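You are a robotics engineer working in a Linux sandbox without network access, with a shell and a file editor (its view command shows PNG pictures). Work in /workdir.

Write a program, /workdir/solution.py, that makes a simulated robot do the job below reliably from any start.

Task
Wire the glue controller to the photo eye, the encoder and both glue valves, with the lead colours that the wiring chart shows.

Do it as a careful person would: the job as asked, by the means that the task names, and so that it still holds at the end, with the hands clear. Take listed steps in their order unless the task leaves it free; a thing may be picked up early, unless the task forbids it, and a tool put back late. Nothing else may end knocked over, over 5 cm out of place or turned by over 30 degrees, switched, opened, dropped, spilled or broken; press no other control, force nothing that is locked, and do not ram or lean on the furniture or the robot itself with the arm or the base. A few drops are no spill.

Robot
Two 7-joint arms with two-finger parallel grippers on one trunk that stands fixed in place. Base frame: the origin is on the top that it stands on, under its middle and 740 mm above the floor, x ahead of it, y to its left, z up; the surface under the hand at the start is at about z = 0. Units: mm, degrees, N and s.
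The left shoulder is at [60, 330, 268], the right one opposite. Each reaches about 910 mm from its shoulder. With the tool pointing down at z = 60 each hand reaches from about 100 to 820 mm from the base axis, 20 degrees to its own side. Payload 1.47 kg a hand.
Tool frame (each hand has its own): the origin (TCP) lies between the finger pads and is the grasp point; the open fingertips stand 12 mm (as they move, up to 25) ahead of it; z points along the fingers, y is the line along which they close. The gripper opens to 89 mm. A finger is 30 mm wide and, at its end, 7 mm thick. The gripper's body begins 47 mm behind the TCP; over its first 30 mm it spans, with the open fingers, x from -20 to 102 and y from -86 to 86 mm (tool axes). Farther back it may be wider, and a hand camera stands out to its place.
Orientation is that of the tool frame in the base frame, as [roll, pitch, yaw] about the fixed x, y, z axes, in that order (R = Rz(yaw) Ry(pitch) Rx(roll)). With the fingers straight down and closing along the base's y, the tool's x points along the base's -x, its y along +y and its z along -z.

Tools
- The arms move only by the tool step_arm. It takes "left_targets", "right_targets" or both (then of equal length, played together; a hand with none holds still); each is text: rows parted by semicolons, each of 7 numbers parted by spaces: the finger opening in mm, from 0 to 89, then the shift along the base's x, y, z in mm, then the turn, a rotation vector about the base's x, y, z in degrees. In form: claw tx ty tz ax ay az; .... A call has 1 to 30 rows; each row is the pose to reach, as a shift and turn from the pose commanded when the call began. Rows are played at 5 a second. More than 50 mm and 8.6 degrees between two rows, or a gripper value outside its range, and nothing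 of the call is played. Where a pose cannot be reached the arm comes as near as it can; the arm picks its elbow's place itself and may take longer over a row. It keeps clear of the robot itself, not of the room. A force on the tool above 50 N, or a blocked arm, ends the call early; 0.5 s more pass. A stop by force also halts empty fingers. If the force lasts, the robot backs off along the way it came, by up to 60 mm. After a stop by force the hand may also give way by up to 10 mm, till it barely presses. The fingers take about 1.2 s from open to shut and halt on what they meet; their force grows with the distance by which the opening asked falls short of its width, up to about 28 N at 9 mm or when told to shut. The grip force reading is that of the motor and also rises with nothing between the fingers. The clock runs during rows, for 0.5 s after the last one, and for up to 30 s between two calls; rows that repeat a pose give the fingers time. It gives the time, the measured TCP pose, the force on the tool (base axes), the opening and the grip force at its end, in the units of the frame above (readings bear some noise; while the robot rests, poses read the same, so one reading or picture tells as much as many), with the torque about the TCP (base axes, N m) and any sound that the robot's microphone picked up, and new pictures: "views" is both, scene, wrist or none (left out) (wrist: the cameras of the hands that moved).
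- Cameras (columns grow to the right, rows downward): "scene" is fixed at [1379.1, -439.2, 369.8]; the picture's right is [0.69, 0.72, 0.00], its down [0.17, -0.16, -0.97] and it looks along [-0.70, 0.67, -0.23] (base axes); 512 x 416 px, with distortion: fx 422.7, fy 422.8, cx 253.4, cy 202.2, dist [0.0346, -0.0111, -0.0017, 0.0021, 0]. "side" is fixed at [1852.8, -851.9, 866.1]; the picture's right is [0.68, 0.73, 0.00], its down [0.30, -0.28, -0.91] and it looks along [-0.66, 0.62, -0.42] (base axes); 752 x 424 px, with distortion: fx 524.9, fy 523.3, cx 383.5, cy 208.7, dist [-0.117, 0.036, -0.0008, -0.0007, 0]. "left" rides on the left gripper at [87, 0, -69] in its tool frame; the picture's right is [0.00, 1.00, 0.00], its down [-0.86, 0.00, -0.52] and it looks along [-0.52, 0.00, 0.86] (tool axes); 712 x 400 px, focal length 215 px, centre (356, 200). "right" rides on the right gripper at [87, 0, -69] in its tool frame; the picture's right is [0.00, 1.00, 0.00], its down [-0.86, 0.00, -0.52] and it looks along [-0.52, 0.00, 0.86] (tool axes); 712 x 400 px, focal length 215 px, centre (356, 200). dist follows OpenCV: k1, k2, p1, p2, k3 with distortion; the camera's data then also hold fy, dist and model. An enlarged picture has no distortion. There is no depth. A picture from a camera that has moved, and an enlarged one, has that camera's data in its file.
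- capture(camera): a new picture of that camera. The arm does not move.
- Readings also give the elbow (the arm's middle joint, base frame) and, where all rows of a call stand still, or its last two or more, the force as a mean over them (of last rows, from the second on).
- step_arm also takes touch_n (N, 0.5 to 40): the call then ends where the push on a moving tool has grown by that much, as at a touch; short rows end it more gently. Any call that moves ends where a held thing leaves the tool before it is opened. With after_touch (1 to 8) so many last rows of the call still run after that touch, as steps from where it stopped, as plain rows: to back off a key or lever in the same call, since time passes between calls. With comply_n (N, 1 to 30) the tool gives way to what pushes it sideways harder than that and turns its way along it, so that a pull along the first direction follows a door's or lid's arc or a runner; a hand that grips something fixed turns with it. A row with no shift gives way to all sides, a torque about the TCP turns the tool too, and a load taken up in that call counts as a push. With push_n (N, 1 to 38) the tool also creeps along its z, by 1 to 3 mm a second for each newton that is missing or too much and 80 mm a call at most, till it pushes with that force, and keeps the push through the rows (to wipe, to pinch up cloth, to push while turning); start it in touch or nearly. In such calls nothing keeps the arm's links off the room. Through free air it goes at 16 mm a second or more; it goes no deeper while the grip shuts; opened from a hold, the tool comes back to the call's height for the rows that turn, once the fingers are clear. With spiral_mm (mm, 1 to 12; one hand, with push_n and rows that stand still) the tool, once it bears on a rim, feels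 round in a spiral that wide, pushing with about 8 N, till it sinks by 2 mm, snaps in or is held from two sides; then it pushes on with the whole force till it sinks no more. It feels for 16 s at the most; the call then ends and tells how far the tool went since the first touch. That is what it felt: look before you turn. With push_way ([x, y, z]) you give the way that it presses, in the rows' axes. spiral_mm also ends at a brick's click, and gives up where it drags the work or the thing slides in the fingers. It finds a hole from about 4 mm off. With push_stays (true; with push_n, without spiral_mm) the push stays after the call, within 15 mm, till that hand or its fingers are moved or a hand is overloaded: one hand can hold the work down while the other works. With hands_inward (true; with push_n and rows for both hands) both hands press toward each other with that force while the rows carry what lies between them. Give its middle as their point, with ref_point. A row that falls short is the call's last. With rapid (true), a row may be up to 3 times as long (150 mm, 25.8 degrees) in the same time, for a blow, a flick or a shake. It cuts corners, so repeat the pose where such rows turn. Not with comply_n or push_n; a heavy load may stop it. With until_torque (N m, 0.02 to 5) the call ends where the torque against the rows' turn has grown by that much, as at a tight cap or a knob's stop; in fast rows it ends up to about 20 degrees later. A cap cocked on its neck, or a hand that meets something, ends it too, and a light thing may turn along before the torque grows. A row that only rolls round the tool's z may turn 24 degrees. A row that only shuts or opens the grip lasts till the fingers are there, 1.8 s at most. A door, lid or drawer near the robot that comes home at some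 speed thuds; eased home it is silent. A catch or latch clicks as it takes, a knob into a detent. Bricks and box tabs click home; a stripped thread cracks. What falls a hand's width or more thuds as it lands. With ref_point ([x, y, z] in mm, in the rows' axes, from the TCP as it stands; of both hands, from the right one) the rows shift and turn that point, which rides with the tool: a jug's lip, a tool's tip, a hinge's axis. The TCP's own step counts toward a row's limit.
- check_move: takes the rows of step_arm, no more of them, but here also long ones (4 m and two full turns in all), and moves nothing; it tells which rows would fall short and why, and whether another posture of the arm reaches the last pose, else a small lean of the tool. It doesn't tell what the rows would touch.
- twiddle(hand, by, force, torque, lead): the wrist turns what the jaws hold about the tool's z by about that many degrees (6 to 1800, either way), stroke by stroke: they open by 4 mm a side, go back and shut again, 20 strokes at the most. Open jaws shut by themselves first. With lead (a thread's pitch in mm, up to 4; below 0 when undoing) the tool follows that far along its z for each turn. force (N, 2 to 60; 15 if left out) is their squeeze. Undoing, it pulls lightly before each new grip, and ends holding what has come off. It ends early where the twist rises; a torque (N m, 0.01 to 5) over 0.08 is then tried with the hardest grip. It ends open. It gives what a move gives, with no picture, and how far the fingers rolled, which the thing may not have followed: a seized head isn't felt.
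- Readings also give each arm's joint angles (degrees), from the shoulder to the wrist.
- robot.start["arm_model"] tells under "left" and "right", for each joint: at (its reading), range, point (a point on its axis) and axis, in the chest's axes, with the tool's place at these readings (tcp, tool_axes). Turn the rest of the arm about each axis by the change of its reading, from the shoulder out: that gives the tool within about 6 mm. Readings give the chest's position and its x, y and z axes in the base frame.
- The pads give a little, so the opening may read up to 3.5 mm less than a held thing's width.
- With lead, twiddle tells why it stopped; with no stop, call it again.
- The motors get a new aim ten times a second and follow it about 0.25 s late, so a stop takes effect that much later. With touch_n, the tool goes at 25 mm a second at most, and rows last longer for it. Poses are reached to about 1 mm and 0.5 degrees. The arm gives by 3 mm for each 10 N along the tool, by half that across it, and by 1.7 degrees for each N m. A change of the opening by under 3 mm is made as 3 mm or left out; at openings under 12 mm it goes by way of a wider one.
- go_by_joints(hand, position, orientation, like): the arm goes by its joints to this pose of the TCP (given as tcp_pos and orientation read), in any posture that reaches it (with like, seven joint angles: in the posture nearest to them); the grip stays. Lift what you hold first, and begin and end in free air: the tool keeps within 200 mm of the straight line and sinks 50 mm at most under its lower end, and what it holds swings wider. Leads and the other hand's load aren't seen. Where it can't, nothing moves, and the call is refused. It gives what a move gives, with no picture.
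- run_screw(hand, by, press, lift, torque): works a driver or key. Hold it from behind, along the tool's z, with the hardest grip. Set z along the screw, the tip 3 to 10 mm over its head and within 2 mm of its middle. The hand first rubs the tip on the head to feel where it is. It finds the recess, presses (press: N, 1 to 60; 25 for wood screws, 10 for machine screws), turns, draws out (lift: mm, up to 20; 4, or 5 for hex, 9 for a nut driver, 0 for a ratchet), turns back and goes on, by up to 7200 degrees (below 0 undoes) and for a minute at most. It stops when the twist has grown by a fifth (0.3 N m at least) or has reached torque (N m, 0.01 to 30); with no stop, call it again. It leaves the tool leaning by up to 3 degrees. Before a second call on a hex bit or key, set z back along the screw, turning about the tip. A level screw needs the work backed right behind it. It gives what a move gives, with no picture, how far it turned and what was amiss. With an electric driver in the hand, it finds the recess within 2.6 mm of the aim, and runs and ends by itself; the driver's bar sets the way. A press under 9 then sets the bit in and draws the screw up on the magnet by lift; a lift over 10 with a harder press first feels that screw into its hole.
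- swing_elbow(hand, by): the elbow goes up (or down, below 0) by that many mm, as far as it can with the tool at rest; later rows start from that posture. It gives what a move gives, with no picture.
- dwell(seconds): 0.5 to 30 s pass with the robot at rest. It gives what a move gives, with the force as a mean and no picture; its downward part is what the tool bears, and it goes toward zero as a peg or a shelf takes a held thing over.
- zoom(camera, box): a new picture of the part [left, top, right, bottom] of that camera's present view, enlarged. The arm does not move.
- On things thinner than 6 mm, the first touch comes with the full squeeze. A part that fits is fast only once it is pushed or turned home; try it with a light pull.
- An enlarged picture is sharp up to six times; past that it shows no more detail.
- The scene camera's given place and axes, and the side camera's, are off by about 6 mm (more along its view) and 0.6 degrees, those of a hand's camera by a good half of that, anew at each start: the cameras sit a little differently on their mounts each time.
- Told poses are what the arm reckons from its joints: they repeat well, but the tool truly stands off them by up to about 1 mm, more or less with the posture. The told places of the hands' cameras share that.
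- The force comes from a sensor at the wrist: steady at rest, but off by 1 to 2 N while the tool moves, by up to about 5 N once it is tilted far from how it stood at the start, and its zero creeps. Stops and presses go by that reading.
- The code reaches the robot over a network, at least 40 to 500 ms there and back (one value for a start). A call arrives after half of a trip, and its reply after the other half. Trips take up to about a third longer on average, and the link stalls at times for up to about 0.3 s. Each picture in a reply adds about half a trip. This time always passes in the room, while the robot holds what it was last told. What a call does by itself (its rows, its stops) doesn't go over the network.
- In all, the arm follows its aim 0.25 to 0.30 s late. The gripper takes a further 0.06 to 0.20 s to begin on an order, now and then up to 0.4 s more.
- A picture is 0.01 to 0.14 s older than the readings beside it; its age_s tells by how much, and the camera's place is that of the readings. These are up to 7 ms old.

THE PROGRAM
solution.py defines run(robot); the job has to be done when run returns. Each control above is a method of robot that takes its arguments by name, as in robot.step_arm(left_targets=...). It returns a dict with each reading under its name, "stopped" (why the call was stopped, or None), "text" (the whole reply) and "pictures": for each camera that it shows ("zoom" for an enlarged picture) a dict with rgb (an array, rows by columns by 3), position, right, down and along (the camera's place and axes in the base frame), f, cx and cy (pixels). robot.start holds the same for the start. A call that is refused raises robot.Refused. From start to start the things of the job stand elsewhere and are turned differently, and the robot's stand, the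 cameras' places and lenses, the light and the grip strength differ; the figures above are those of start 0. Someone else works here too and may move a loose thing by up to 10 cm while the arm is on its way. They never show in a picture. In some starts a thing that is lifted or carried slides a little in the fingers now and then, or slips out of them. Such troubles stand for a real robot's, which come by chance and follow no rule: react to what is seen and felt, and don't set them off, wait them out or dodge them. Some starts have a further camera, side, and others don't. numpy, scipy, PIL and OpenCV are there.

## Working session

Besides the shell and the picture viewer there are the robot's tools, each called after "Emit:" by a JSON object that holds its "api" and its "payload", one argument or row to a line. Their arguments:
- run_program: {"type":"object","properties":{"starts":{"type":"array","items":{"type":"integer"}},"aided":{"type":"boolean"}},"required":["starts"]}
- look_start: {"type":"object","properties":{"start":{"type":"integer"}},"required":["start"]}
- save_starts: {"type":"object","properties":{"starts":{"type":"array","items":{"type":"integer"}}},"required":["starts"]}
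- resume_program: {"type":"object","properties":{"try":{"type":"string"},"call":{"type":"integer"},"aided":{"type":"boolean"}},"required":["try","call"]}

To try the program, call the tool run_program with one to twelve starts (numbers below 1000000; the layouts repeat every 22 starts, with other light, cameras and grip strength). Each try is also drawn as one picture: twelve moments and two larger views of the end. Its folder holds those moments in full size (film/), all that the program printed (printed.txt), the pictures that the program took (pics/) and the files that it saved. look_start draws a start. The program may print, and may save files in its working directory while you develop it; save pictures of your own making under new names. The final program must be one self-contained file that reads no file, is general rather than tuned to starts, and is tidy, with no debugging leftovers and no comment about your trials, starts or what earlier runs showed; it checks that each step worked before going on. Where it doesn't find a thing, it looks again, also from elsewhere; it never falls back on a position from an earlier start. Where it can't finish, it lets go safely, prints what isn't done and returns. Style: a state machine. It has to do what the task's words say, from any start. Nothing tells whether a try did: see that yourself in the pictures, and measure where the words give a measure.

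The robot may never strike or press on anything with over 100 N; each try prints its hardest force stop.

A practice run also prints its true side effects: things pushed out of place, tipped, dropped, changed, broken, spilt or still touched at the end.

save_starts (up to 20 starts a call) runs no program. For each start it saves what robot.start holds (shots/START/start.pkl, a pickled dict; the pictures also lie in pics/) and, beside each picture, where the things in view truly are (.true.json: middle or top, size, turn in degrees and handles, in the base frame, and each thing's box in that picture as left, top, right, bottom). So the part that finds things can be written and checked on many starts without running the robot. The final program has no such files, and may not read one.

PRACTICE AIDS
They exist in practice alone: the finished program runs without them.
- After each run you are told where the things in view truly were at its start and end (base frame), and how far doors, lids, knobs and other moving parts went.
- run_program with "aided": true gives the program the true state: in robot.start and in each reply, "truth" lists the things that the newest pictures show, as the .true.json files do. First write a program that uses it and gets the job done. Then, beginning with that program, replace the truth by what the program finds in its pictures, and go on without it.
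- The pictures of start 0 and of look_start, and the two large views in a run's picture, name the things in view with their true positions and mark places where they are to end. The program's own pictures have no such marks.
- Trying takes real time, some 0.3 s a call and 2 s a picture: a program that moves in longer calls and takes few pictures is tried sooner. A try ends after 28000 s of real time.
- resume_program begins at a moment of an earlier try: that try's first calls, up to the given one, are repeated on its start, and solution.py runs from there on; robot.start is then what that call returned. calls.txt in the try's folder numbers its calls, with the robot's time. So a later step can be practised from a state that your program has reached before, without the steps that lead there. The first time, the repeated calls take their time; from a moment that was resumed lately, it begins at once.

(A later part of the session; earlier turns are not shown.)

```bash
cd /workdir; wc -l src/*.py; ls runs | tail -30; cat runs/030_start59/notes.txt | head -150
```

```text
  106 src/a_head.py
  316 src/b_see.py
  273 src/c_plan.py
  166 src/d_move.py
  592 src/e_job.py
   37 src/z_dev.py
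 1490 total
024_start58
024_start61
025_start53
026_start45
027_start61
028_start45
029_start48
029_start56
029_start57
029_start59
029_start60
029_start62
029_start63
029_start64
029_start65
029_start66
029_start67
029_start68
030_start59
030_start69
030_start70
030_start71
030_start72
030_start73
030_start74
030_start75
030_start76
030_start77
030_start78
030_start80
[16] mount left [-1.3  2.2 -8.2] 0.33
[16] mount right [ 2.4  0.7 -3.5] 0.37
[19] chart [224. -26. 265.] 89.0
[19] PRINT chart: GLUE 1 - red - VALVE A
[19] PRINT chart: TRIGGER - yellow - PHOTO EYE
[19] PRINT chart: GLUE 2 - blue - VALVE B
[19] PRINT chart: SPEED - green - ENCODER
[22] {'GLUE 1': [568.0, 69.5], 'TRIGGER': [568.0, 123.5], 'GLUE 2': [568.0, 177.5], 'SPEED': [568.0, 231.5], 'VALVE A': [568.2, 365.4], 'PHOTO EYE': [566.3, -194.0], 'VALVE B': [567.2, -64.5], 'ENCODER': [568.5, 495.3]}
[25] bench (array([ 478., -448.]), array([880., 748.]))
[25] loose 2 y(664,105,101|1.7) y(609,92,103|1.7) g(636,320,-107|1.8) g(583,332,-111|1.7) r(719,146,-73|1.8) r(773,163,-72|1.8) b(821,9,104|1.8) b(766,-4,104|1.8)
[28] pick right yellow [605.1  90.9   7. ] 106 PHOTO EYE nan (42, 16, True, 14.0) 9.0
[29]   swing from [7.3, 70.8, 32.9, 48.5, 13.4, 74.0, -82.5]
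[30]   swing to [11.1, 69.3, 23.4, 47.6, 22.6, 75.6, -85.7] 1.2
[33]   down False -0.4 [-0.7 -2.2  5.4]
[34]   closed [ 0.5 -1.6  3.6] 14.0 [-0.1 -0.6 -0.7] 
[36]   swing from [11.7, 62.2, 21.9, 62.7, 29.0, 44.8, -88.9]
[37]   swing to [11.7, 62.1, 21.9, 62.7, 29.0, 44.8, -88.9] 0.9
[41]   laid [698. 106.  32.  90.   0.  42.]
[44] loose 2 y(704,114,85|1.8) y(664,105,101|1.7) g(636,320,-106|1.8) g(583,332,-111|1.8) r(773,163,-72|1.8) r(719,146,-72|1.8) b(820,9,104|1.8) b(766,-4,102|1.8)
[46] pick right yellow [661.3 100.1   7. ] 102 PHOTO EYE 0.0 (10, 0, False, 14.0) 0.7
[47]   swing from [36.8, 67.8, -15.6, 39.0, 24.7, 72.2, 101.9]
[48]   swing to [36.9, 67.8, -15.6, 39.1, 24.6, 72.2, 101.9] 0.9
[51]   down False -0.2 [ 0.2 -0.2  0.9]
[52]   closed [-0.4  0.1  2.9] 14.0 [ 0.5 -0.3  0.1] 
[55]   in hand [-0.5  2.2]
[55]   socket [ 0.9 -0.5] 0.85
[57]   felt 19.8 [ 2.7 -0.3 -0.5]
[58]   pushed True -4.7 [27.3  1.5  0.2] 13.6 [-1.8 -0.7  3.4 -0.2  4.8  0.3]
[64] loose 2 y(727,15,99|1.7) g(635,320,-107|1.8) g(583,332,-112|1.8) r(773,163,-71|1.8) r(719,146,-73|1.8) b(820,8,104|1.8) b(765,-5,104|1.8)
[66] pick right yellow [726.5  12.2   7. ] 96 TRIGGER -22.0 (7, -4, False, 14.0) 1.6
[70]   down False -0.0 [-0.1 -0.3  1.5]
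[71]   closed [ 0.1 -0.2  0.4] 14.0 [ 0.3 -0.3  0.1] 
[74]   in hand [-1.6  1. ]
[74]   socket [-2.1  0.2] 0.88
[76]   felt 20.6 [ 3.6 -0.4  0.9]
[77]   pushed True -2.5 [27.4  0.4  0.9] 14.0 [-1.5 -1.8  1.5 -1.1  4.3  0.6]
[83] loose 2 g(635,320,-107|1.8) g(584,332,-112|1.7) r(773,163,-73|1.8) r(719,146,-72|1.8) b(820,9,104|1.8) b(770,-2,124|1.8)
[85] pick left green [579.9 326.7   7. ] -114 SPEED nan (4, -16, False, 6.4) 6.4
[89]   down False 0.5 [-0.3  0.   2.9]
[90]   closed [-0.3  0.4 -0.1] 6.4 [-0.  -1.2 -0.4] 
[96]   laid [653. 200.  29.  90.   0.  -4.]
[99] loose 2 g(655,228,-91|1.8) g(633,309,-128|1.8) r(772,163,-70|1.8) r(719,146,-73|1.8) b(820,9,104|1.8) b(769,-2,124|1.8)
[101] pick left green [634.  310.5   7. ] -129 ENCODER 0.0 (4, 0, False, 14.0) 4.6
[105]   down False 2.0 [-0.6 -0.9  6.4]
[106]   closed [-0.4 -1.3  7.6] 14.0 [ 3.6 -3.2  3.6] 
[109]   in hand [-2.7  0.8]
[109]   socket [-0.5  0.2] 0.85
[111]   felt 20.0 [ 3.4  1.1 -1.8]
[112]   pushed True -3.3 [27.2  0.9 -2.7] 14.0 [-1.6 -0.7  1.3 -0.4  4.  -0. ]
[121] loose 4 g(532,434,-145|1.6) r(717,151,-73|1.8) r(773,163,-73|1.8) b(820,7,103|1.8) b(769,-2,124|1.8)
[123] pick left green [536.8 435.8   7. ] -155 SPEED nan (-42, 16, False, 6.4) 9.3
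[127]   down False 0.7 [-2.7  0.3  4.6]
[128]   closed [-1.3  0.5  0.1] 6.4 [-0.5 -1.  -0.7] 
[132] PRINT Setback: a pose is out of reach
[145] loose 4 g(496,396,-135|1.4) r(717,151,-72|1.8) r(772,167,-71|1.8) b(821,8,104|1.8) b(769,-2,124|1.8)
[145]   home from [123.3, -66.5, -78.1, 70.7, 101.8, -87.2, -161.2]
[148] PRINT Setback: a pose is out of reach
[156] loose 4 g(496,397,-135|1.3) r(717,151,-72|1.8) r(773,163,-72|1.8) b(820,7,104|1.8) b(769,-2,124|1.8)
[156]   home from [125.7, -46.6, -109.6, 67.2, 134.1, -70.4, -173.6]
[159] PRINT Setback: a pose is out of reach
[165] loose 4 g(495,395,-133|1.3) r(773,163,-72|1.8) r(717,151,-72|1.8) b(820,7,104|1.8) b(769,-2,124|1.8)
[165]   home from [126.0, -47.6, -108.8, 66.2, 133.2, -71.5, -173.3]
[168] PRINT Setback: a pose is out of reach
[174] loose 4 g(496,396,-136|1.4) r(718,151,-71|1.8) r(772,162,-72|1.8) b(820,9,102|1.8) b(769,-2,124|1.8)
[174]   home from [126.2, -46.5, -110.3, 66.7, 134.7, -70.6, -173.9]
[177] PRINT Setback: a pose is out of reach
[183] loose 4 g(495,396,-132|1.3) r(718,151,-70|1.8) r(773,163,-72|1.8) b(820,8,103|1.8) b(769,-2,124|1.8)
[183]   home from [126.0, -47.4, -109.0, 66.5, 133.3, -71.2, -173.2]
[186] PRINT Setback: a pose is out of reach
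[192] loose 4 g(495,395,-136|1.5) r(772,166,-71|1.8) r(718,151,-72|1.8) b(820,7,103|1.8) b(769,-2,124|1.8)
[192]   home from [125.7, -46.2, -110.3, 67.1, 135.2, -70.1, -174.0]
[195] PRINT Setback: a pose is out of reach
[201] loose 4 g(496,396,-135|1.5) r(718,151,-72|1.8) r(773,163,-72|1.8) b(820,7,103|1.8) b(769,-2,124|1.8)
[201]   home from [126.2, -46.8, -110.1, 66.3, 134.6, -70.8, -174.0]
[204] PRINT Setback: a pose is out of reach
[210] loose 4 g(496,396,-135|1.5) r(718,151,-72|1.8) r(773,163,-72|1.8) b(769,-2,124|1.8) b(820,8,104|1.8)
[210]   home from [126.2, -47.3, -108.9, 66.4, 133.1, -71.4, -173.0]
[213] PRINT Setback: a pose is out of reach
[219] loose 4 g(495,395,-136|1.4) r(773,163,-72|1.9) r(717,151,-71|1.8) b(820,7,103|1.8) b(769,-2,124|1.8)
[219]   home from [125.1, -47.0, -108.2, 67.9, 133.0, -70.5, -172.5]
[222] PRINT Setback: a pose is out of reach
[225] loose 2 r(773,163,-71|1.8) r(718,151,-72|1.8) b(820,9,104|1.8) b(769,-2,124|1.8)
[225]   home from [143.8, -45.3, -120.0, 65.6, 135.7, -67.1, -162.8]
[228] PRINT Setback: a pose is out of reach
[231] loose 2 r(717,151,-69|1.8) r(773,163,-71|1.8) b(770,-2,124|1.8) b(821,8,104|1.8)
[231]   home from [143.7, -45.2, -119.8, 65.7, 135.6, -67.2, -162.1]
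[234] PRINT Setback: a pose is out of reach
[237] loose 2 r(717,150,-72|1.8) r(773,162,-71|1.8) b(820,8,104|1.8) b(769,-2,124|1.8)
[237]   home from [144.5, -45.4, -120.8, 64.6, 136.2, -67.8, -163.2]
[240] PRINT Setback: a pose is out of reach
[243] loose 2 r(772,163,-72|1.8) r(717,151,-71|1.8) b(769,-2,124|1.8) b(820,9,103|1.8)
[243]   home from [144.0, -45.4, -119.9, 65.3, 135.5, -67.5, -162.4]
[246] PRINT Setback: a pose is out of reach
[249] loose 2 r(718,151,-72|1.8) r(773,163,-72|1.8) b(820,9,103|1.8) b(769,-2,124|1.8)
[249]   home from [144.1, -44.9, -120.5, 65.6, 135.9, -67.3, -162.8]
[252] PRINT Setback: a pose is out of reach
[256] loose 2 r(773,163,-72|1.9) r(718,151,-71|1.8) b(820,9,105|1.8) b(769,-2,124|1.8)
[256]   home from [144.3, -45.3, -120.3, 65.0, 135.7, -67.7, -162.9]
[259] PRINT Setback: a pose is out of reach
[263] loose 2 r(773,163,-70|1.8) r(718,151,-72|1.8) b(820,8,103|1.8) b(769,-2,124|1.8)
[263]   home from [143.5, -44.8, -120.0, 66.3, 135.8, -66.7, -162.3]
[266] PRINT Setback: a pose is out of reach
[269] loose 2 r(717,151,-72|1.8) r(773,163,-71|1.8) b(770,-2,124|1.8) b(820,9,103|1.8)
[269]   home from [143.0, -44.8, -119.5, 66.7, 135.8, -66.4, -162.7]
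[272] PRINT Setback: a pose is out of reach
[276] loose 2 r(718,151,-72|1.8) r(773,163,-73|1.8) b(820,8,103|1.8) b(770,-2,121|1.8)
[276]   home from [144.0, -45.2, -120.0, 65.5, 135.6, -67.3, -162.3]
[279] PRINT Setback: a pose is out of reach
[283] loose 2 r(773,163,-72|1.8) r(718,151,-73|1.8) b(770,-2,124|1.8) b(821,9,103|1.8)
[283]   home from [142.3, -45.1, -117.8, 67.5, 134.0, -66.6, -161.2]
[286] PRINT Setback: a pose is out of reach
[290] loose 2 r(718,151,-72|1.8) r(773,163,-73|1.8) b(770,-2,124|1.8) b(821,8,103|1.8)
[290]   home from [143.6, -44.8, -120.1, 66.3, 136.0, -66.8, -162.3]
[293] PRINT Setback: a pose is out of reach
[296] loose 2 b(770,-2,124|1.8) b(820,9,104|1.8)
[299] PRINT Setback: a pose is out of reach
[302] loose 2 b(820,9,104|1.8) b(770,-2,124|1.8)
[305] PRINT Setback: a pose is out of reach
[308] loose 2 b(821,8,104|1.8) b(769,-2,124|1.8)
[311] PRINT Setback: a pose is out of reach
[314] loose 2 b(820,8,104|1.8) b(769,-2,124|1.8)
[317] PRINT Setback: a pose is out of reach
[320] loose 2 b(820,9,102|1.8) b(769,-2,124|1.8)
[323] PRINT Setback: a pose is out of reach
[326] loose 2 b(820,8,104|1.8) b(769,-2,124|1.8)
[329] PRINT Setback: a pose is out of reach
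[332] loose 2 b(770,-2,124|1.8) b(821,9,104|1.8)
[335] PRINT Setback: a pose is out of reach
[338] loose 2 b(769,-2,124|1.8) b(820,9,103|1.8)
[341] PRINT Setback: a pose is out of reach
[344] loose 2 b(769,-2,124|1.8) b(820,8,104|1.8)
[347] PRINT Setback: a pose is out of reach
[350] loose 2 b(820,9,103|1.8) b(769,-2,123|1.8)
[353] PRINT Setback: a pose is out of reach
[356] loose 2 b(769,-2,124|1.8) b(821,9,103|1.8)
[359] PRINT Setback: a pose is out of reach
[359]   home from [118.8, -60.8, -91.8, 64.3, 116.3, -95.4, -174.3]
[362] PRINT Setback: a pose is out of reach
[362]   home from [125.9, -45.6, -107.0, 61.5, 135.5, -94.8, -175.4]
[365] PRINT Setback: a pose is out of reach
[368] PRINT Setback: a pose is out of reach
[371] PRINT Setback: a pose is out of reach
[371] PRINT Not done: GLUE 1 to VALVE A, GLUE 2 to VALVE B, SPEED to ENCODER
[371] real 1079
```

```bash
cd /workdir; cat src/e_job.py
```

```text
# ---------------------------------------------------------------- the job

# roll: the hand's roll about the plug at the socket; NaN if the plug first has to be moved.
Task = namedtuple('Task', 'cost hand plug grip socket roll')

# Parts of a hand camera's picture.
TIP_BOX, FINGER_BOX = (276, 190, 436, 280), (256, 200, 456, 350)
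ROW_BOX, CHART_BOX = (131, 110, 581, 260), (116, 40, 596, 310)
LOOK_OPENING = 20.0
TOW_COST = 13.0       # a plug whose best grip is rated worse than this is pulled free by its cord
MOST_SETBACKS = 10    # for one lead
MOST_STEPS = 400


def both(left_y, right_y, x, z, lean):
    """A pose for each hand, with the cameras on the far side."""
    return {hand: np.array([x, y, z, 0, lean, 0.0]) for hand, y in zip(HANDS, (left_y, right_y))}


class Job:
    """The state machine: each state is a method that returns the next one."""

    def __init__(self, robot):
        self.robot = robot
        self.cell = Cell(robot.start)
        self.rig = Rig(robot, self.cell)
        self.colour_of = {}          # socket -> lead colour
        self.views, self.loose = [], []
        self.colour = self.task = None   # the lead in work, and what is being done with it
        self.held = None             # the grip as measured, while a plug is in the fingers
        self.setbacks = Counter()    # by lead colour
        self.missed = []             # grips that failed
        self.phantoms = []           # seeming plugs that a close look did not bear out
        self.cramped = []            # places where a close look showed no room for the hand
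        self.laid = []               # where the plug in work has been put down before
        self.doubtful = None         # a socket where a plug was put in but not heard to snap
        self.presses = 0             # how often that plug has been pressed since
        self.snags = Counter()       # by socket: how often a cord was seen on the pin
        self.unchecked = []          # filled sockets that have not been looked at since

    def run(self):
        state = self.get_ready
        for _ in range(MOST_STEPS):
            try:
                state = state()
            except (Trouble, self.robot.Refused) as trouble:
                print(f'Setback: {trouble}')
                state = self.after_trouble(state)
            if state is None:
                break
        self.report()

    def after_trouble(self, state):
        if state == self.finish:
            return None
        self.setbacks[self.colour] += 1
        if self.setbacks[None] > MOST_SETBACKS:
            return self.finish
        if not self.cell.sockets:
            return state if state == self.get_ready else self.calibrate
        return self.let_go

    def report(self):
        left = [f'{a} to {b}' for a, b in ROWS if not {a, b} <= self.cell.filled]
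        print('Not done: ' + ', '.join(left) if left else 'All four leads are plugged in.')

    def leads_left(self):
        """The colours of the leads that are still to be done, in their order."""
        return [colour for colour in map(self.colour_of.get, WORK_ORDER)
                if self.open_sockets(colour) and self.setbacks[colour] <= MOST_SETBACKS]

    def open_sockets(self, colour):
        return [name for name, own in self.colour_of.items() if own == colour and name not in self.cell.filled]

    # ---- getting to know the place

    def get_ready(self):
        """Lift both hands and bring the arms into an elbow-up posture."""
        rig = self.rig
        rig.opening = dict.fromkeys(HANDS, 30.0)
        rig.go({hand: [moved(pose, UP * max(0, 400 - pose[2]))] for hand, pose in rig.aim.items()})
        waiting = ['right', 'left'] * 2   # one arm may have to wait till the other is out of its way
        while waiting:
            hand = waiting.pop(0)
            try:
                rig.go_home(hand)
                waiting = [other for other in waiting if other != hand]
            except self.robot.Refused:
                if hand not in waiting:
                    raise
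        return self.calibrate

    def calibrate(self):
        """Find how each hand's camera sits, from its fingertips seen against different parts of the bench."""
        rig, views, aside = self.rig, {hand: [] for hand in HANDS}, 40 * (self.setbacks[None] % 3)
        rig.opening, rig.mount_error = dict.fromkeys(HANDS, 30.0), dict.fromkeys(HANDS, np.zeros(3))
        for x, y in ((675, 0), (705, -25), (690, 30)):
            rig.go({hand: [pose] for hand, pose in both(400 + y - aside, -100 + y - aside, x, 240, 20).items()})
            for hand in HANDS:
                if not views[hand]:
                    rig.bench_colour[hand] = bench_colour(rig.picture(hand))
                views[hand].append(rig.look(hand, TIP_BOX))
        for hand in HANDS:
            pose = rig.pose(hand)
            rig.mount_error[hand], contrast = mount_error(views[hand], pose[:3], tool_axes(pose)[0], rig.width(hand))
            note('mount', hand, rig.mount_error[hand].round(1), round(contrast, 2))
            if contrast < 0.15:
                raise Trouble(f'the {hand} fingertips cannot be made out')
        return self.find_chart

    def find_chart(self):
        """Read the chart: from the front, else from above."""
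        self.rig.opening = dict.fromkeys(HANDS, LOOK_OPENING)
        for poses in (both(330, -130, 510, 350, -30), both(290, -130, 340, 430, 20),
                      both(420, -30, 510, 380, -20), both(200, -240, 420, 430, 10)):
            self.rig.go({hand: [pose] for hand, pose in poses.items()})
            self.cell.chart = read_chart([self.rig.look(hand, CHART_BOX) for hand in HANDS])
            if self.cell.chart:
                note('chart', self.cell.chart.top.round(), bearing(self.cell.chart.across).round())
                for names, colour in zip(ROWS, self.cell.chart.colours):
                    print(f'chart: {names[0]} - {colour} - {names[1]}')
                    self.colour_of.update(dict.fromkeys(names, colour))
                return self.find_sockets
        raise Trouble('the chart cannot be read')

    def find_sockets(self):
        cell, rig, found = self.cell, self.rig, []
        for left_y, right_y, x in ((400, -100, 645), (330, -170, 630), (470, -30, 630), (400, -100, 600),
                                   (260, -240, 640)):
            rig.go({hand: [cell.within_reach(hand, pose)] for hand, pose in both(left_y, right_y, x, 185, -10).items()})
            for hand in HANDS:
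                found += find_sockets(rig.look(hand, ROW_BOX))
            named = name_sockets(found)
            if len(named) == 8:
                cell.sockets = named
                note({k: v[:2].round(1).tolist() for k, v in self.cell.sockets.items()})
                return self.look_over
        raise Trouble('not all sockets can be seen')

    def look_over(self):
        """Find the loose plugs, looking from other places for as long as one of the next lead's is missing."""
        cell, rig, leads = self.cell, self.rig, self.leads_left()
        self.colour = self.task = None
        if not leads:
            return self.inspect if self.unchecked else self.finish
        middle = np.mean([place[1] for place in cell.sockets.values()])
        wanted = {colour: len(self.open_sockets(colour)) for colour in leads}
        rig.opening = dict.fromkeys(HANDS, LOOK_OPENING)
        self.views, found = [], []
        for shift, out, z in ((0, 70, 250), (110, 30, 270), (-110, 30, 270), (0, -110, 330)):
            poses = both(middle + shift + 250, middle + shift - 250, cell.face + out, z, 22)
            rig.travel({hand: cell.within_reach(hand, pose) for hand, pose in poses.items()})
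            views = [rig.look(hand) for hand in HANDS]
            self.views += views
            if cell.bench is None:
                cell.bench = bench_extent(views, cell.face - 90)
                note('bench', cell.bench)
            found += [plug for view in views for colour in wanted for plug in find_plugs(view, colour, *cell.bench)
                      if not cell.hides(view.eye, plug.at) and not self.is_phantom(plug)]
            self.loose = [plug for colour, count in wanted.items()
                          for plug in distinct([p for p in found if p.colour == colour])[:count]]
            if sum(plug.colour == leads[0] and plug.score > 1.3 for plug in self.loose) == wanted[leads[0]]:
                break
        note('loose', len(self.views), *(f'{p.colour[0]}({p.at[0]:.0f},{p.at[1]:.0f},{p.heading:.0f}|{p.score:.1f})' for p in self.loose))
        return self.plan

    def is_phantom(self, plug):
        return any(other.colour == plug.colour and np.linalg.norm(other.at - plug.at) < 20
                   and plug.score < other.score + 0.2 for other in self.phantoms)

    # ---- deciding

    def view_of(self, point):
        return min(self.views[:2], key=lambda view: np.linalg.norm(view.eye - point))

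    def options(self, plug, view, sockets, hands=HANDS, slack=0):
        """For each socket, the best way to get this plug into it: directly, or by first moving it."""
        cell = self.cell
        poses = grip_poses(GRIPS, plug.at, plug.heading)
        others = [other for other in self.loose if np.linalg.norm(other.at - plug.at) > 13]
        widths, firm, costs = np.array([(grip.width, grip.firm, grip.cost) for grip in GRIPS]).T
        costs += clutter(poses, widths, plug, view, others)
        if cord_on_barrel(view, plug.colour, plug.at, level(plug.heading)):
            costs += 5 * (widths == 2 * BARREL_R)
        best = {}
        for hand in hands:
            good = usable(cell, hand, poses, 2 * BARREL_R + PLAY, slack)
            failed = [task.grip for task in self.missed
                      if task.hand == hand and np.linalg.norm(task.plug.at - plug.at) < 30]
            own = costs + [1.5 * sum(alike(grip, other) for other in failed) for grip in GRIPS]
            for socket in sockets if good.any() else ():
                rolls = socket_rolls(cell, hand, socket, GRIPS)
                total = np.where(good, own + np.fmin(2 * (1 - firm) + abs(rolls) / 35, 3), np.inf)
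                i = total.argmin()
                if socket not in best or total[i] < best[socket].cost:
                    best[socket] = Task(total[i], hand, plug, GRIPS[i], socket, rolls[i])
        return best

    def plan(self):
        """Take the leads in their order, and of each first the plug that lies nearer to the devices."""
        self.colour = self.leads_left()[0]
        sockets = self.open_sockets(self.colour)
        plugs = [plug for plug in self.loose if plug.colour == self.colour]
        ways = [{} if any(np.linalg.norm(plug.at - at) < 8 for at in self.cramped)
                else self.options(plug, self.view_of(plug.at), sockets) for plug in plugs]
        stuck = [plug for plug, way in zip(plugs, ways) if all(task.cost > TOW_COST for task in way.values())]
        for plug in stuck + [None] * (len(plugs) < len(sockets)):
            tow = self.plan_tow(plug)
            if tow:
                return tow
        ways = sorted(filter(None, ways), key=lambda way: min(t.plug.at[0] + 4 * t.cost for t in way.values()))
        if not ways:
            raise Trouble(f'the {self.colour} lead cannot be gripped' if plugs else f'a {self.colour} plug is missing')

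        def cost(task):
            # Drawing the first plug far forward would swing the other one away.
            pull = (self.cell.sockets[task.socket] - task.plug.at) @ level(task.plug.heading)
            return task.cost + sum(other.cost + max(0, pull - 100) / 15
                                   for way in ways[1:] for name, other in way.items() if name != task.socket)

        self.task = min(ways[0].values(), key=cost)
        return self.pick

    def plan_tow(self, plug):
        """Choose where to take the cord of a plug that cannot be gripped, or (None) not even be seen."""
        cell, colour = self.cell, self.colour
        low, high = np.array([cell.face, cell.bench[0][1]]), cell.bench[1]
        spots = cord_spots(self.views[:2], colour, low, high)
        if not len(spots):
            return None
        if plug:
            end, hidden = np.append((plug.at - BOOT_END * level(plug.heading))[:2], plug.heading), 0
        else:
            to_edge = np.minimum(spots[:, :2] - low + [50, 0], high - spots[:, :2]).min(1)
            end, hidden = spots[to_edge.argmin()], CORD_LENGTH / 2
        lengths = along_cord(spots, end)
        for i in np.argsort(lengths)[::5]:
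            at = np.append(spots[i, :2], CORD_R)
            tried = any(np.linalg.norm(task.plug.at - at) < 25 for task in self.missed if task.grip in CORD_GRIPS)
            if tried or not 30 < lengths[i] < CORD_LENGTH:
                continue
            for grip, hand, heading in product(CORD_GRIPS, HANDS, spots[i, 2] + np.array([0, -180])):
                cord, pose = Plug(colour, at, heading, 0), grip_poses([grip], at, [heading])
                if (usable(cell, hand, pose, grip.width + PLAY + 6)[0]
                        and clutter(pose, np.array([grip.width]), cord, self.view_of(at), self.loose)[0] < 1):
                    self.task = Task(0, hand, cord, grip, None, np.nan)
                    return partial(self.tow, end * [1, 1, 0], lengths[i] + hidden)
        return None

    # ---- handling a plug

    def hover(self, hand, pose, point):
        """Bring the hand over a grip pose, the other one out of its way, and take a close look at a point."""
        rig, idle = self.rig, HANDS[hand == 'left']
        if rig.twist(hand) > 55:
            note('  home from', rig.reading[hand + '_joint angles'])
            rig.travel({hand: HOME[hand], idle: PARK[idle]})
            rig.go_home(hand)
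        rig.travel({hand: self.cell.within_reach(hand, backed(pose, HOVER)), idle: PARK[idle]})
        return rig.look_at(hand, point)

    def pick(self):
        """Look at the plug from close above and take it."""
        rig, task, view = self.rig, self.task, None
        for _ in range(3):
            pose = grip_pose(task.grip, task.plug.at, task.plug.heading)
            if view and rig.miss(task.hand, backed(pose, HOVER)) < 25:
                break
            rig.opening[task.hand] = task.grip.width + PLAY
            view = self.hover(task.hand, pose, task.plug.at)
            seen = find_plugs(view, self.colour, task.plug.at - 30, task.plug.at + 30)
            if not seen:
                self.phantoms.append(task.plug)
                raise Trouble('the plug is no longer where it was')
            plug = min(seen, key=lambda p: np.linalg.norm(p.at - task.plug.at))
            task = self.options(plug, view, [task.socket], [task.hand], slack=2).get(task.socket)
            if task is None:
                self.cramped.append(self.task.plug.at)
                raise Trouble('the plug cannot be gripped where it is')
            note('pick', task.hand, plug.colour, plug.at.round(1), round(plug.heading), task.socket, task.roll, task.grip[:4], round(task.cost, 1))
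< truncated lines 281-305 >
...d(short, 1), rig.force(hand))
        rig.set_fingers(hand, 0)
        note('  closed', rig.force(hand), rig.width(hand), (rig.pose(hand) - pose).round(1)[:3], 'DRAW' * abs(draw))
        self.held = grip._replace(rise=grip.rise + rig.pose(hand)[2] - pose[2])
        self.check_hold()
        clear = moved(pose, 4 * UP + draw * (PIN_LENGTH + 8) * level(plug.heading))
        if draw and usable(self.cell, hand, clear[None], grip.width)[0]:
            self.move_held([moved(pose, 3 * UP), clear, backed(clear, HOVER)], 20)
        else:
            self.move_held([backed(pose, HOVER)], 25)

    def holds(self):
        return -2.5 < self.rig.width(self.task.hand) - self.held.width < 1.2

    def check_hold(self):
        if not self.holds():
            self.held = None
            raise Trouble(f'the fingers do not hold the lead as they should ({self.rig.width(self.task.hand):.1f} mm)')

    def move_held(self, way, pace):
        """Move what the fingers hold, but stop before a cord that has snagged is pulled hard."""
        self.rig.go({self.task.hand: way}, pace, touch_n=12)
        self.check_hold()

    def held_plug(self):
        """The place and direction of the plug in the fingers."""
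        pose, own = self.rig.pose(self.task.hand), grip_pose(self.held, np.zeros(3), 0)
        turn = tool_axes(pose)[0] @ tool_axes(own)[0].T
        return pose[:3] - turn @ own[:3], turn[:, 0]

    def carry(self, goal, *then):
        self.move_held(self.rig.route(self.task.hand, goal, held_outline(self.held)) + list(then), 32)

    def put_down(self, pose):
        rig, hand = self.rig, self.task.hand
        self.carry(backed(pose, HOVER), backed(pose, 45))
        rig.raise_elbow(hand)
        self.move_held([backed(pose, 15)], 32)
        rig.feel(hand, pose, 5)
        rig.set_fingers(hand, self.held.width + PLAY)
        self.held = None
        rig.go({hand: [backed(pose, HOVER)]})

    def tethered(self, places, length):
        """Which places are farther than this from a socket that holds the lead's other plug."""
        return np.any([np.linalg.norm(places - self.cell.sockets[name], axis=1) > length if name in self.cell.filled
                       else np.zeros(len(places), bool) for name, own in self.colour_of.items() if own == self.colour], 0)

    def lay(self):
        """Put the plug down where it lies free and can be taken straight to its socket."""
        cell, (_, hand, plug, _, socket, _) = self.cell, self.task
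        places, room = good_places(cell, self.views[:2], self.loose, socket)
        at = places * [1, 1, 0] + (BARREL_R + 0.5) * UP
        shift = at - plug.at
        # A plug that is pushed back against its cord tends to spring away again.
        cost = (np.linalg.norm(shift, axis=1) + 0.7 * abs(wrap(places[:, 2] - plug.heading)) - 7 * room
                + np.maximum(0, -shift @ level(plug.heading))
                + sum(2 * np.maximum(0, 90 - np.linalg.norm(at - place, axis=1)) for place in self.laid))
        order = np.argsort(cost)
        order = order[~self.tethered(at[order], 0.75 * CORD_LENGTH)][:600]
        poses = np.zeros((0, 6))
        if len(order):
            poses = np.stack([grip_poses([self.held._replace(roll=roll)], at[order], places[order, 2])
                              for roll in (0, self.held.roll / 2)], 1).reshape(-1, 6)
            poses = poses[usable(cell, hand, poses, self.held.width + PLAY)]
        if not len(poses):
            raise Trouble('there is no free place for the plug')
        self.put_down(poses[0])
        note('  laid', poses[0].round())
        self.laid.append(moved(poses[0], FINGER_TIP * tool_axes(poses[0])[0, :, 2])[:3])
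        self.setbacks[self.colour] += 0.5
        self.missed.pop()
        return self.look_over

    def tow(self, end, length):
        """Take the cord, and drag the plug that trails this far behind into the open."""
        rig, cell, (_, hand, cord, grip, _, _) = self.rig, self.cell, self.task
        rig.opening[hand] = grip.width + PLAY
        view = self.hover(hand, grip_pose(grip, cord.at, cord.heading), cord.at)
        spots = cord_spots([view], self.colour, cord.at - 12, cord.at + 12)
        if not len(spots):
            self.missed.append(self.task)
            raise Trouble('the cord is no longer where it was')
        gaps = np.linalg.norm(spots[:, :2] - cord.at[:2], axis=1)
        x, y, _ = spots[gaps < gaps.min() + 5].mean(0)
        turn = (spots[gaps.argmin(), 2] - cord.heading + 90) % 180 - 90
        cord = cord._replace(at=np.array([x, y, CORD_R]), heading=cord.heading + turn)
        self.task = self.task._replace(plug=cord)

        low, high = cell.bench
        goals = lattice(np.arange(cell.face + 70, high[0] - 50, 20), np.arange(low[1] + 50, high[1] - 50, 20), [12])
        trail = end - goals
        distance = np.linalg.norm(trail, axis=1)
        places = goals + trail * np.minimum(1, length / distance)[:, None]
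        cost = (abs(places[:, 0] - cell.face - 110) + 2 * np.maximum(0, length + 40 - distance)
                + 0.15 * np.linalg.norm(goals - cord.at, axis=1)
                - 2 * np.minimum(elbow_room(self.views[:2], self.loose, places), 30))
        forward = np.sign(level(cord.heading) @ (end - cord.at))
        poses = grip_poses([grip], goals, bearing(forward * trail))
        good = usable(cell, hand, poses, grip.width + PLAY) & ~self.tethered(goals, max(250, CORD_LENGTH - length - 60))
        if not good.any():
            self.missed.append(self.task)
            raise Trouble('there is nowhere to drag the cord')
        note('tow', hand, cord.at.round(), round(cord.heading), round(length), poses[good][cost[good].argmin()].round())
        self.take()
        self.put_down(poses[good][cost[good].argmin()])
        self.setbacks[self.colour] += 1
        return self.look_over

    def at_socket(self, grip, out, up=0):
        """The tool's pose with a plug that stands this far out from its seat."""
        seat = seat_of(self.cell.sockets[self.task.socket])
        return grip_pose(grip._replace(roll=self.task.roll), seat + [out, 0, up], 180.0)

    def way_to_go(self):
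        """How far the plug in the fingers stands out from its seat."""
        return self.held_plug()[0][0] - seat_of(self.cell.sockets[self.task.socket])[0]

    def see_held(self):
        """Measure how the plug sits in the fingers; returns the view and the shift, or None if it is not seen."""
        view = self.rig.look(self.task.hand, FINGER_BOX)
        shift = shift_in_hand(view, self.colour, *self.held_plug())
        note('  in hand', shift)
        if shift is not None:
            self.held = slipped(self.held, *shift)
        return view, shift

    def line_up(self):
        """Look at plug and socket, and correct the aim till the pin points at the hole."""
        rig, cell, (_, hand, _, grip, name, _) = self.rig, self.cell, self.task
        for _ in range(3):
            view, shift = self.see_held()
            if shift is None:
                raise Trouble('the plug cannot be seen in the fingers')
            if self.snags[name] < 3 and cord_on_pin(view, self.colour, *self.held_plug()):
                self.snags[name] += 1
                raise Trouble('a cord has caught on the pin')
            place, match = find_socket(view, cell.sockets[name], 7)
            note('  socket', (place - cell.sockets[name]).round(1)[:2], round(match, 2))
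            aside = place[1] - cell.sockets[name][1] if match > 0.55 else 0
            cell.sockets[name][1] += aside
            way = [self.at_socket(self.held, out) for out in (STAND_OFF, 5)]
            if (abs(self.held.along - grip.along) > 10 or abs(self.held.pitch - grip.pitch) > 14
                    or cell.margin(hand, way).min() < -3
                    or cell.margin(hand, self.at_socket(self.held, HALF_IN + 4), hand_outline(grip.width))[0] < -3):
                raise Trouble('the plug has slipped in the fingers')
            if abs(aside) < 2.5 and abs(shift[1]) < 5:
                return
            rig.go({hand: way[:1]})

    def insert(self):
        """Line the pin up with its socket and feel it in."""
        rig, hand = self.rig, self.task.hand
        self.carry(self.at_socket(self.held, STAND_OFF, 40), self.at_socket(self.held, STAND_OFF))
        for _ in range(3):
            self.line_up()
            rig.go({hand: [self.at_socket(self.held, PIN_LENGTH + 8)]})
            self.doubtful, self.presses, rig.snapped = self.task.socket, 0, False
            rig.feel(hand, self.at_socket(self.held, PIN_LENGTH - 12), 7, pace=4)
            note('  felt', round(self.way_to_go(), 1), rig.force(hand))
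            if self.way_to_go() > PIN_LENGTH - 5:
                rig.search(hand)
                if self.holds():
                    self.see_held()
                note('  spiral', round(self.way_to_go(), 1), rig.force(hand), rig.width(hand), (rig.pose(hand) - self.at_socket(self.held, self.way_to_go())).round(1))
            if self.way_to_go() <= PIN_LENGTH - 5 or not self.holds():
                return self.push_home
            self.move_held([moved(rig.aim[hand], (12, 0, 0)), self.at_socket(self.held, STAND_OFF)], 10)
        raise Trouble('the pin did not find the socket')

    def push_home(self):
        """Push the plug in till it snaps; with a weak grip only so far that it stays in the socket."""
        rig, hand, grip = self.rig, self.task.hand, self.task.grip
        if not grip.firm and self.holds() and self.way_to_go() > HALF_IN:
            rig.feel(hand, moved(rig.pose(hand), (HALF_IN - self.way_to_go(), 0, 0)), 14, pace=4)
            note('  half in', round(self.way_to_go(), 1), rig.force(hand), rig.width(hand))
        for rows in (9, 6):
            if grip.firm and not rig.snapped and self.holds():
                rig.push(hand, 34, rows)
        note('  pushed', rig.snapped, round(self.way_to_go(), 1), rig.force(hand), rig.width(hand), (rig.pose(hand) - self.at_socket(self.held, self.way_to_go())).round(1))
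        self.laid = []
        rig.ease(hand, 1)
        self.leave_socket()
        if self.doubtful:
            return self.inspect
        self.missed.pop()
        return self.look_over

    def leave_socket(self):
        rig, hand, name, self.held = self.rig, self.task.hand, self.task.socket, None
        if rig.snapped or not self.doubtful:
            self.doubtful = None
            self.cell.filled.add(name)
            self.unchecked.append(name)
        rig.set_fingers(hand, 2 * BARREL_R + PLAY)
        clear = backed(moved(rig.aim[hand], (10, 0, 0)), 28)
        rig.go({hand: [moved(rig.aim[hand], (9, 0, 1)), clear, moved(clear, (8, 0, 47))]})

    def count_open(self, socket):
        self.cell.filled.discard(socket)
        self.doubtful = None

    def inspect(self):
        """Look closely at a socket: a plug that may not be home is pressed, a lost one fetched again."""
        cell, name = self.cell, self.doubtful or self.unchecked.pop()
        self.colour = self.colour_of[name]
        pose = grip_pose(BOOT_GRIP, seat_of(cell.sockets[name]) + [HALF_IN, 0, 0], 180.0)
        hand = max(HANDS, key=lambda hand: cell.margin(hand, pose)[0])
        self.task = Task(0, hand, None, BOOT_GRIP, name, 0)
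        self.rig.opening[hand] = 2 * BARREL_R + PLAY
        for out, up in ((-8, 2), (15, -13), (-25, 15)):
            view = self.hover(hand, self.at_socket(BOOT_GRIP, out, up), cell.sockets[name] + [25, 0, 0])
            proud = standing_out(view, self.colour, cell.sockets[name])
            empty = proud is None and find_socket(view, cell.sockets[name], 3)[1] > 0.75
            note('inspect', name, proud, round(find_socket(view, cell.sockets[name], 3)[1], 2))
            if proud is not None or empty:
                break
        if empty:
            self.count_open(name)
            raise Trouble(f'there is no plug in {name}')
        cell.filled.add(name)
        if self.doubtful or (proud is not None and proud > 6.5):
            if self.setbacks[self.colour] <= MOST_SETBACKS:
                return partial(self.press_home, HALF_IN + 5 if proud is None else proud)
            self.count_open(name)
        return self.look_over

    def press_home(self, proud):
        """Shut the fingers round the boot of a plug that stands out, and push on the barrel's shoulder."""
        rig, hand, name = self.rig, self.task.hand, self.task.socket
        self.setbacks[self.colour] += 0.5
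        self.presses += 1
        pose = self.at_socket(BOOT_GRIP, proud)
        rig.go({hand: [moved(pose, 45 * UP), moved(pose, 22 * UP)]})
        rig.feel(hand, pose, 8)
        rig.set_fingers(hand, 0)
        note('  on boot', rig.width(hand), (rig.pose(hand) - pose).round(1)[:3])
        if rig.width(hand) < 1:
            self.count_open(name)
            raise Trouble(f'there is no plug in {name}')
        rig.push(hand, 38, 11)
        note('  press', rig.snapped, rig.force(hand), rig.width(hand), (rig.pose(hand) - pose).round(1))
        rig.ease(hand, 1 if rig.snapped else 4)
        if self.doubtful and not rig.snapped and self.presses > 1:
            return self.unplug
        self.leave_socket()
        return self.inspect

    def unplug(self):
        """Draw out, by its boot, a plug that will not go home, and put it down to begin again."""
        rig, hand = self.rig, self.task.hand
        if not rig.feel(hand, moved(rig.aim[hand], (STAND_OFF + 25, 0, 0)), 25, pace=4):
            rig.feel(hand, moved(rig.aim[hand], (0, 0, BARREL_R - SOCKET_Z)), 5)
        note('  unplugged', rig.width(hand), rig.force(hand))
        self.leave_socket()
        return self.inspect

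    def let_go(self):
        """After a setback: put back what the hand holds, open it and draw it up."""
        rig, task = self.rig, self.task
        if task:
            hand = task.hand
            if self.held and rig.width(hand) > self.held.width - 2.5:
                pose = grip_pose(self.held, task.plug.at + 0.5 * UP, task.plug.heading)
                try:
                    self.put_down(pose)
                except Trouble:
                    rig.feel(hand, moved(rig.aim[hand], -UP * (rig.aim[hand][2] - pose[2])), 5)
            self.held = self.task = None
            if rig.opening[hand] == 0:
                rig.set_fingers(hand, max(rig.width(hand), BARREL_R) + PLAY)
            if rig.aim[hand][2] < HOVER:
                rig.go({hand: [backed(rig.aim[hand], HOVER - 20)]}, pace=25)
        if self.doubtful and self.setbacks[self.colour] > MOST_SETBACKS:
            self.count_open(self.doubtful)
        return self.inspect if self.doubtful else self.look_over

    def finish(self):
        if self.cell.chart:
            self.rig.travel(PARK)


def alike(a, b):
    return a.width == b.width and a.flip == b.flip and abs(a.pitch - b.pitch) < 12 and abs(a.roll - b.roll) < 6


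def run(robot):
    Job(robot).run()
```

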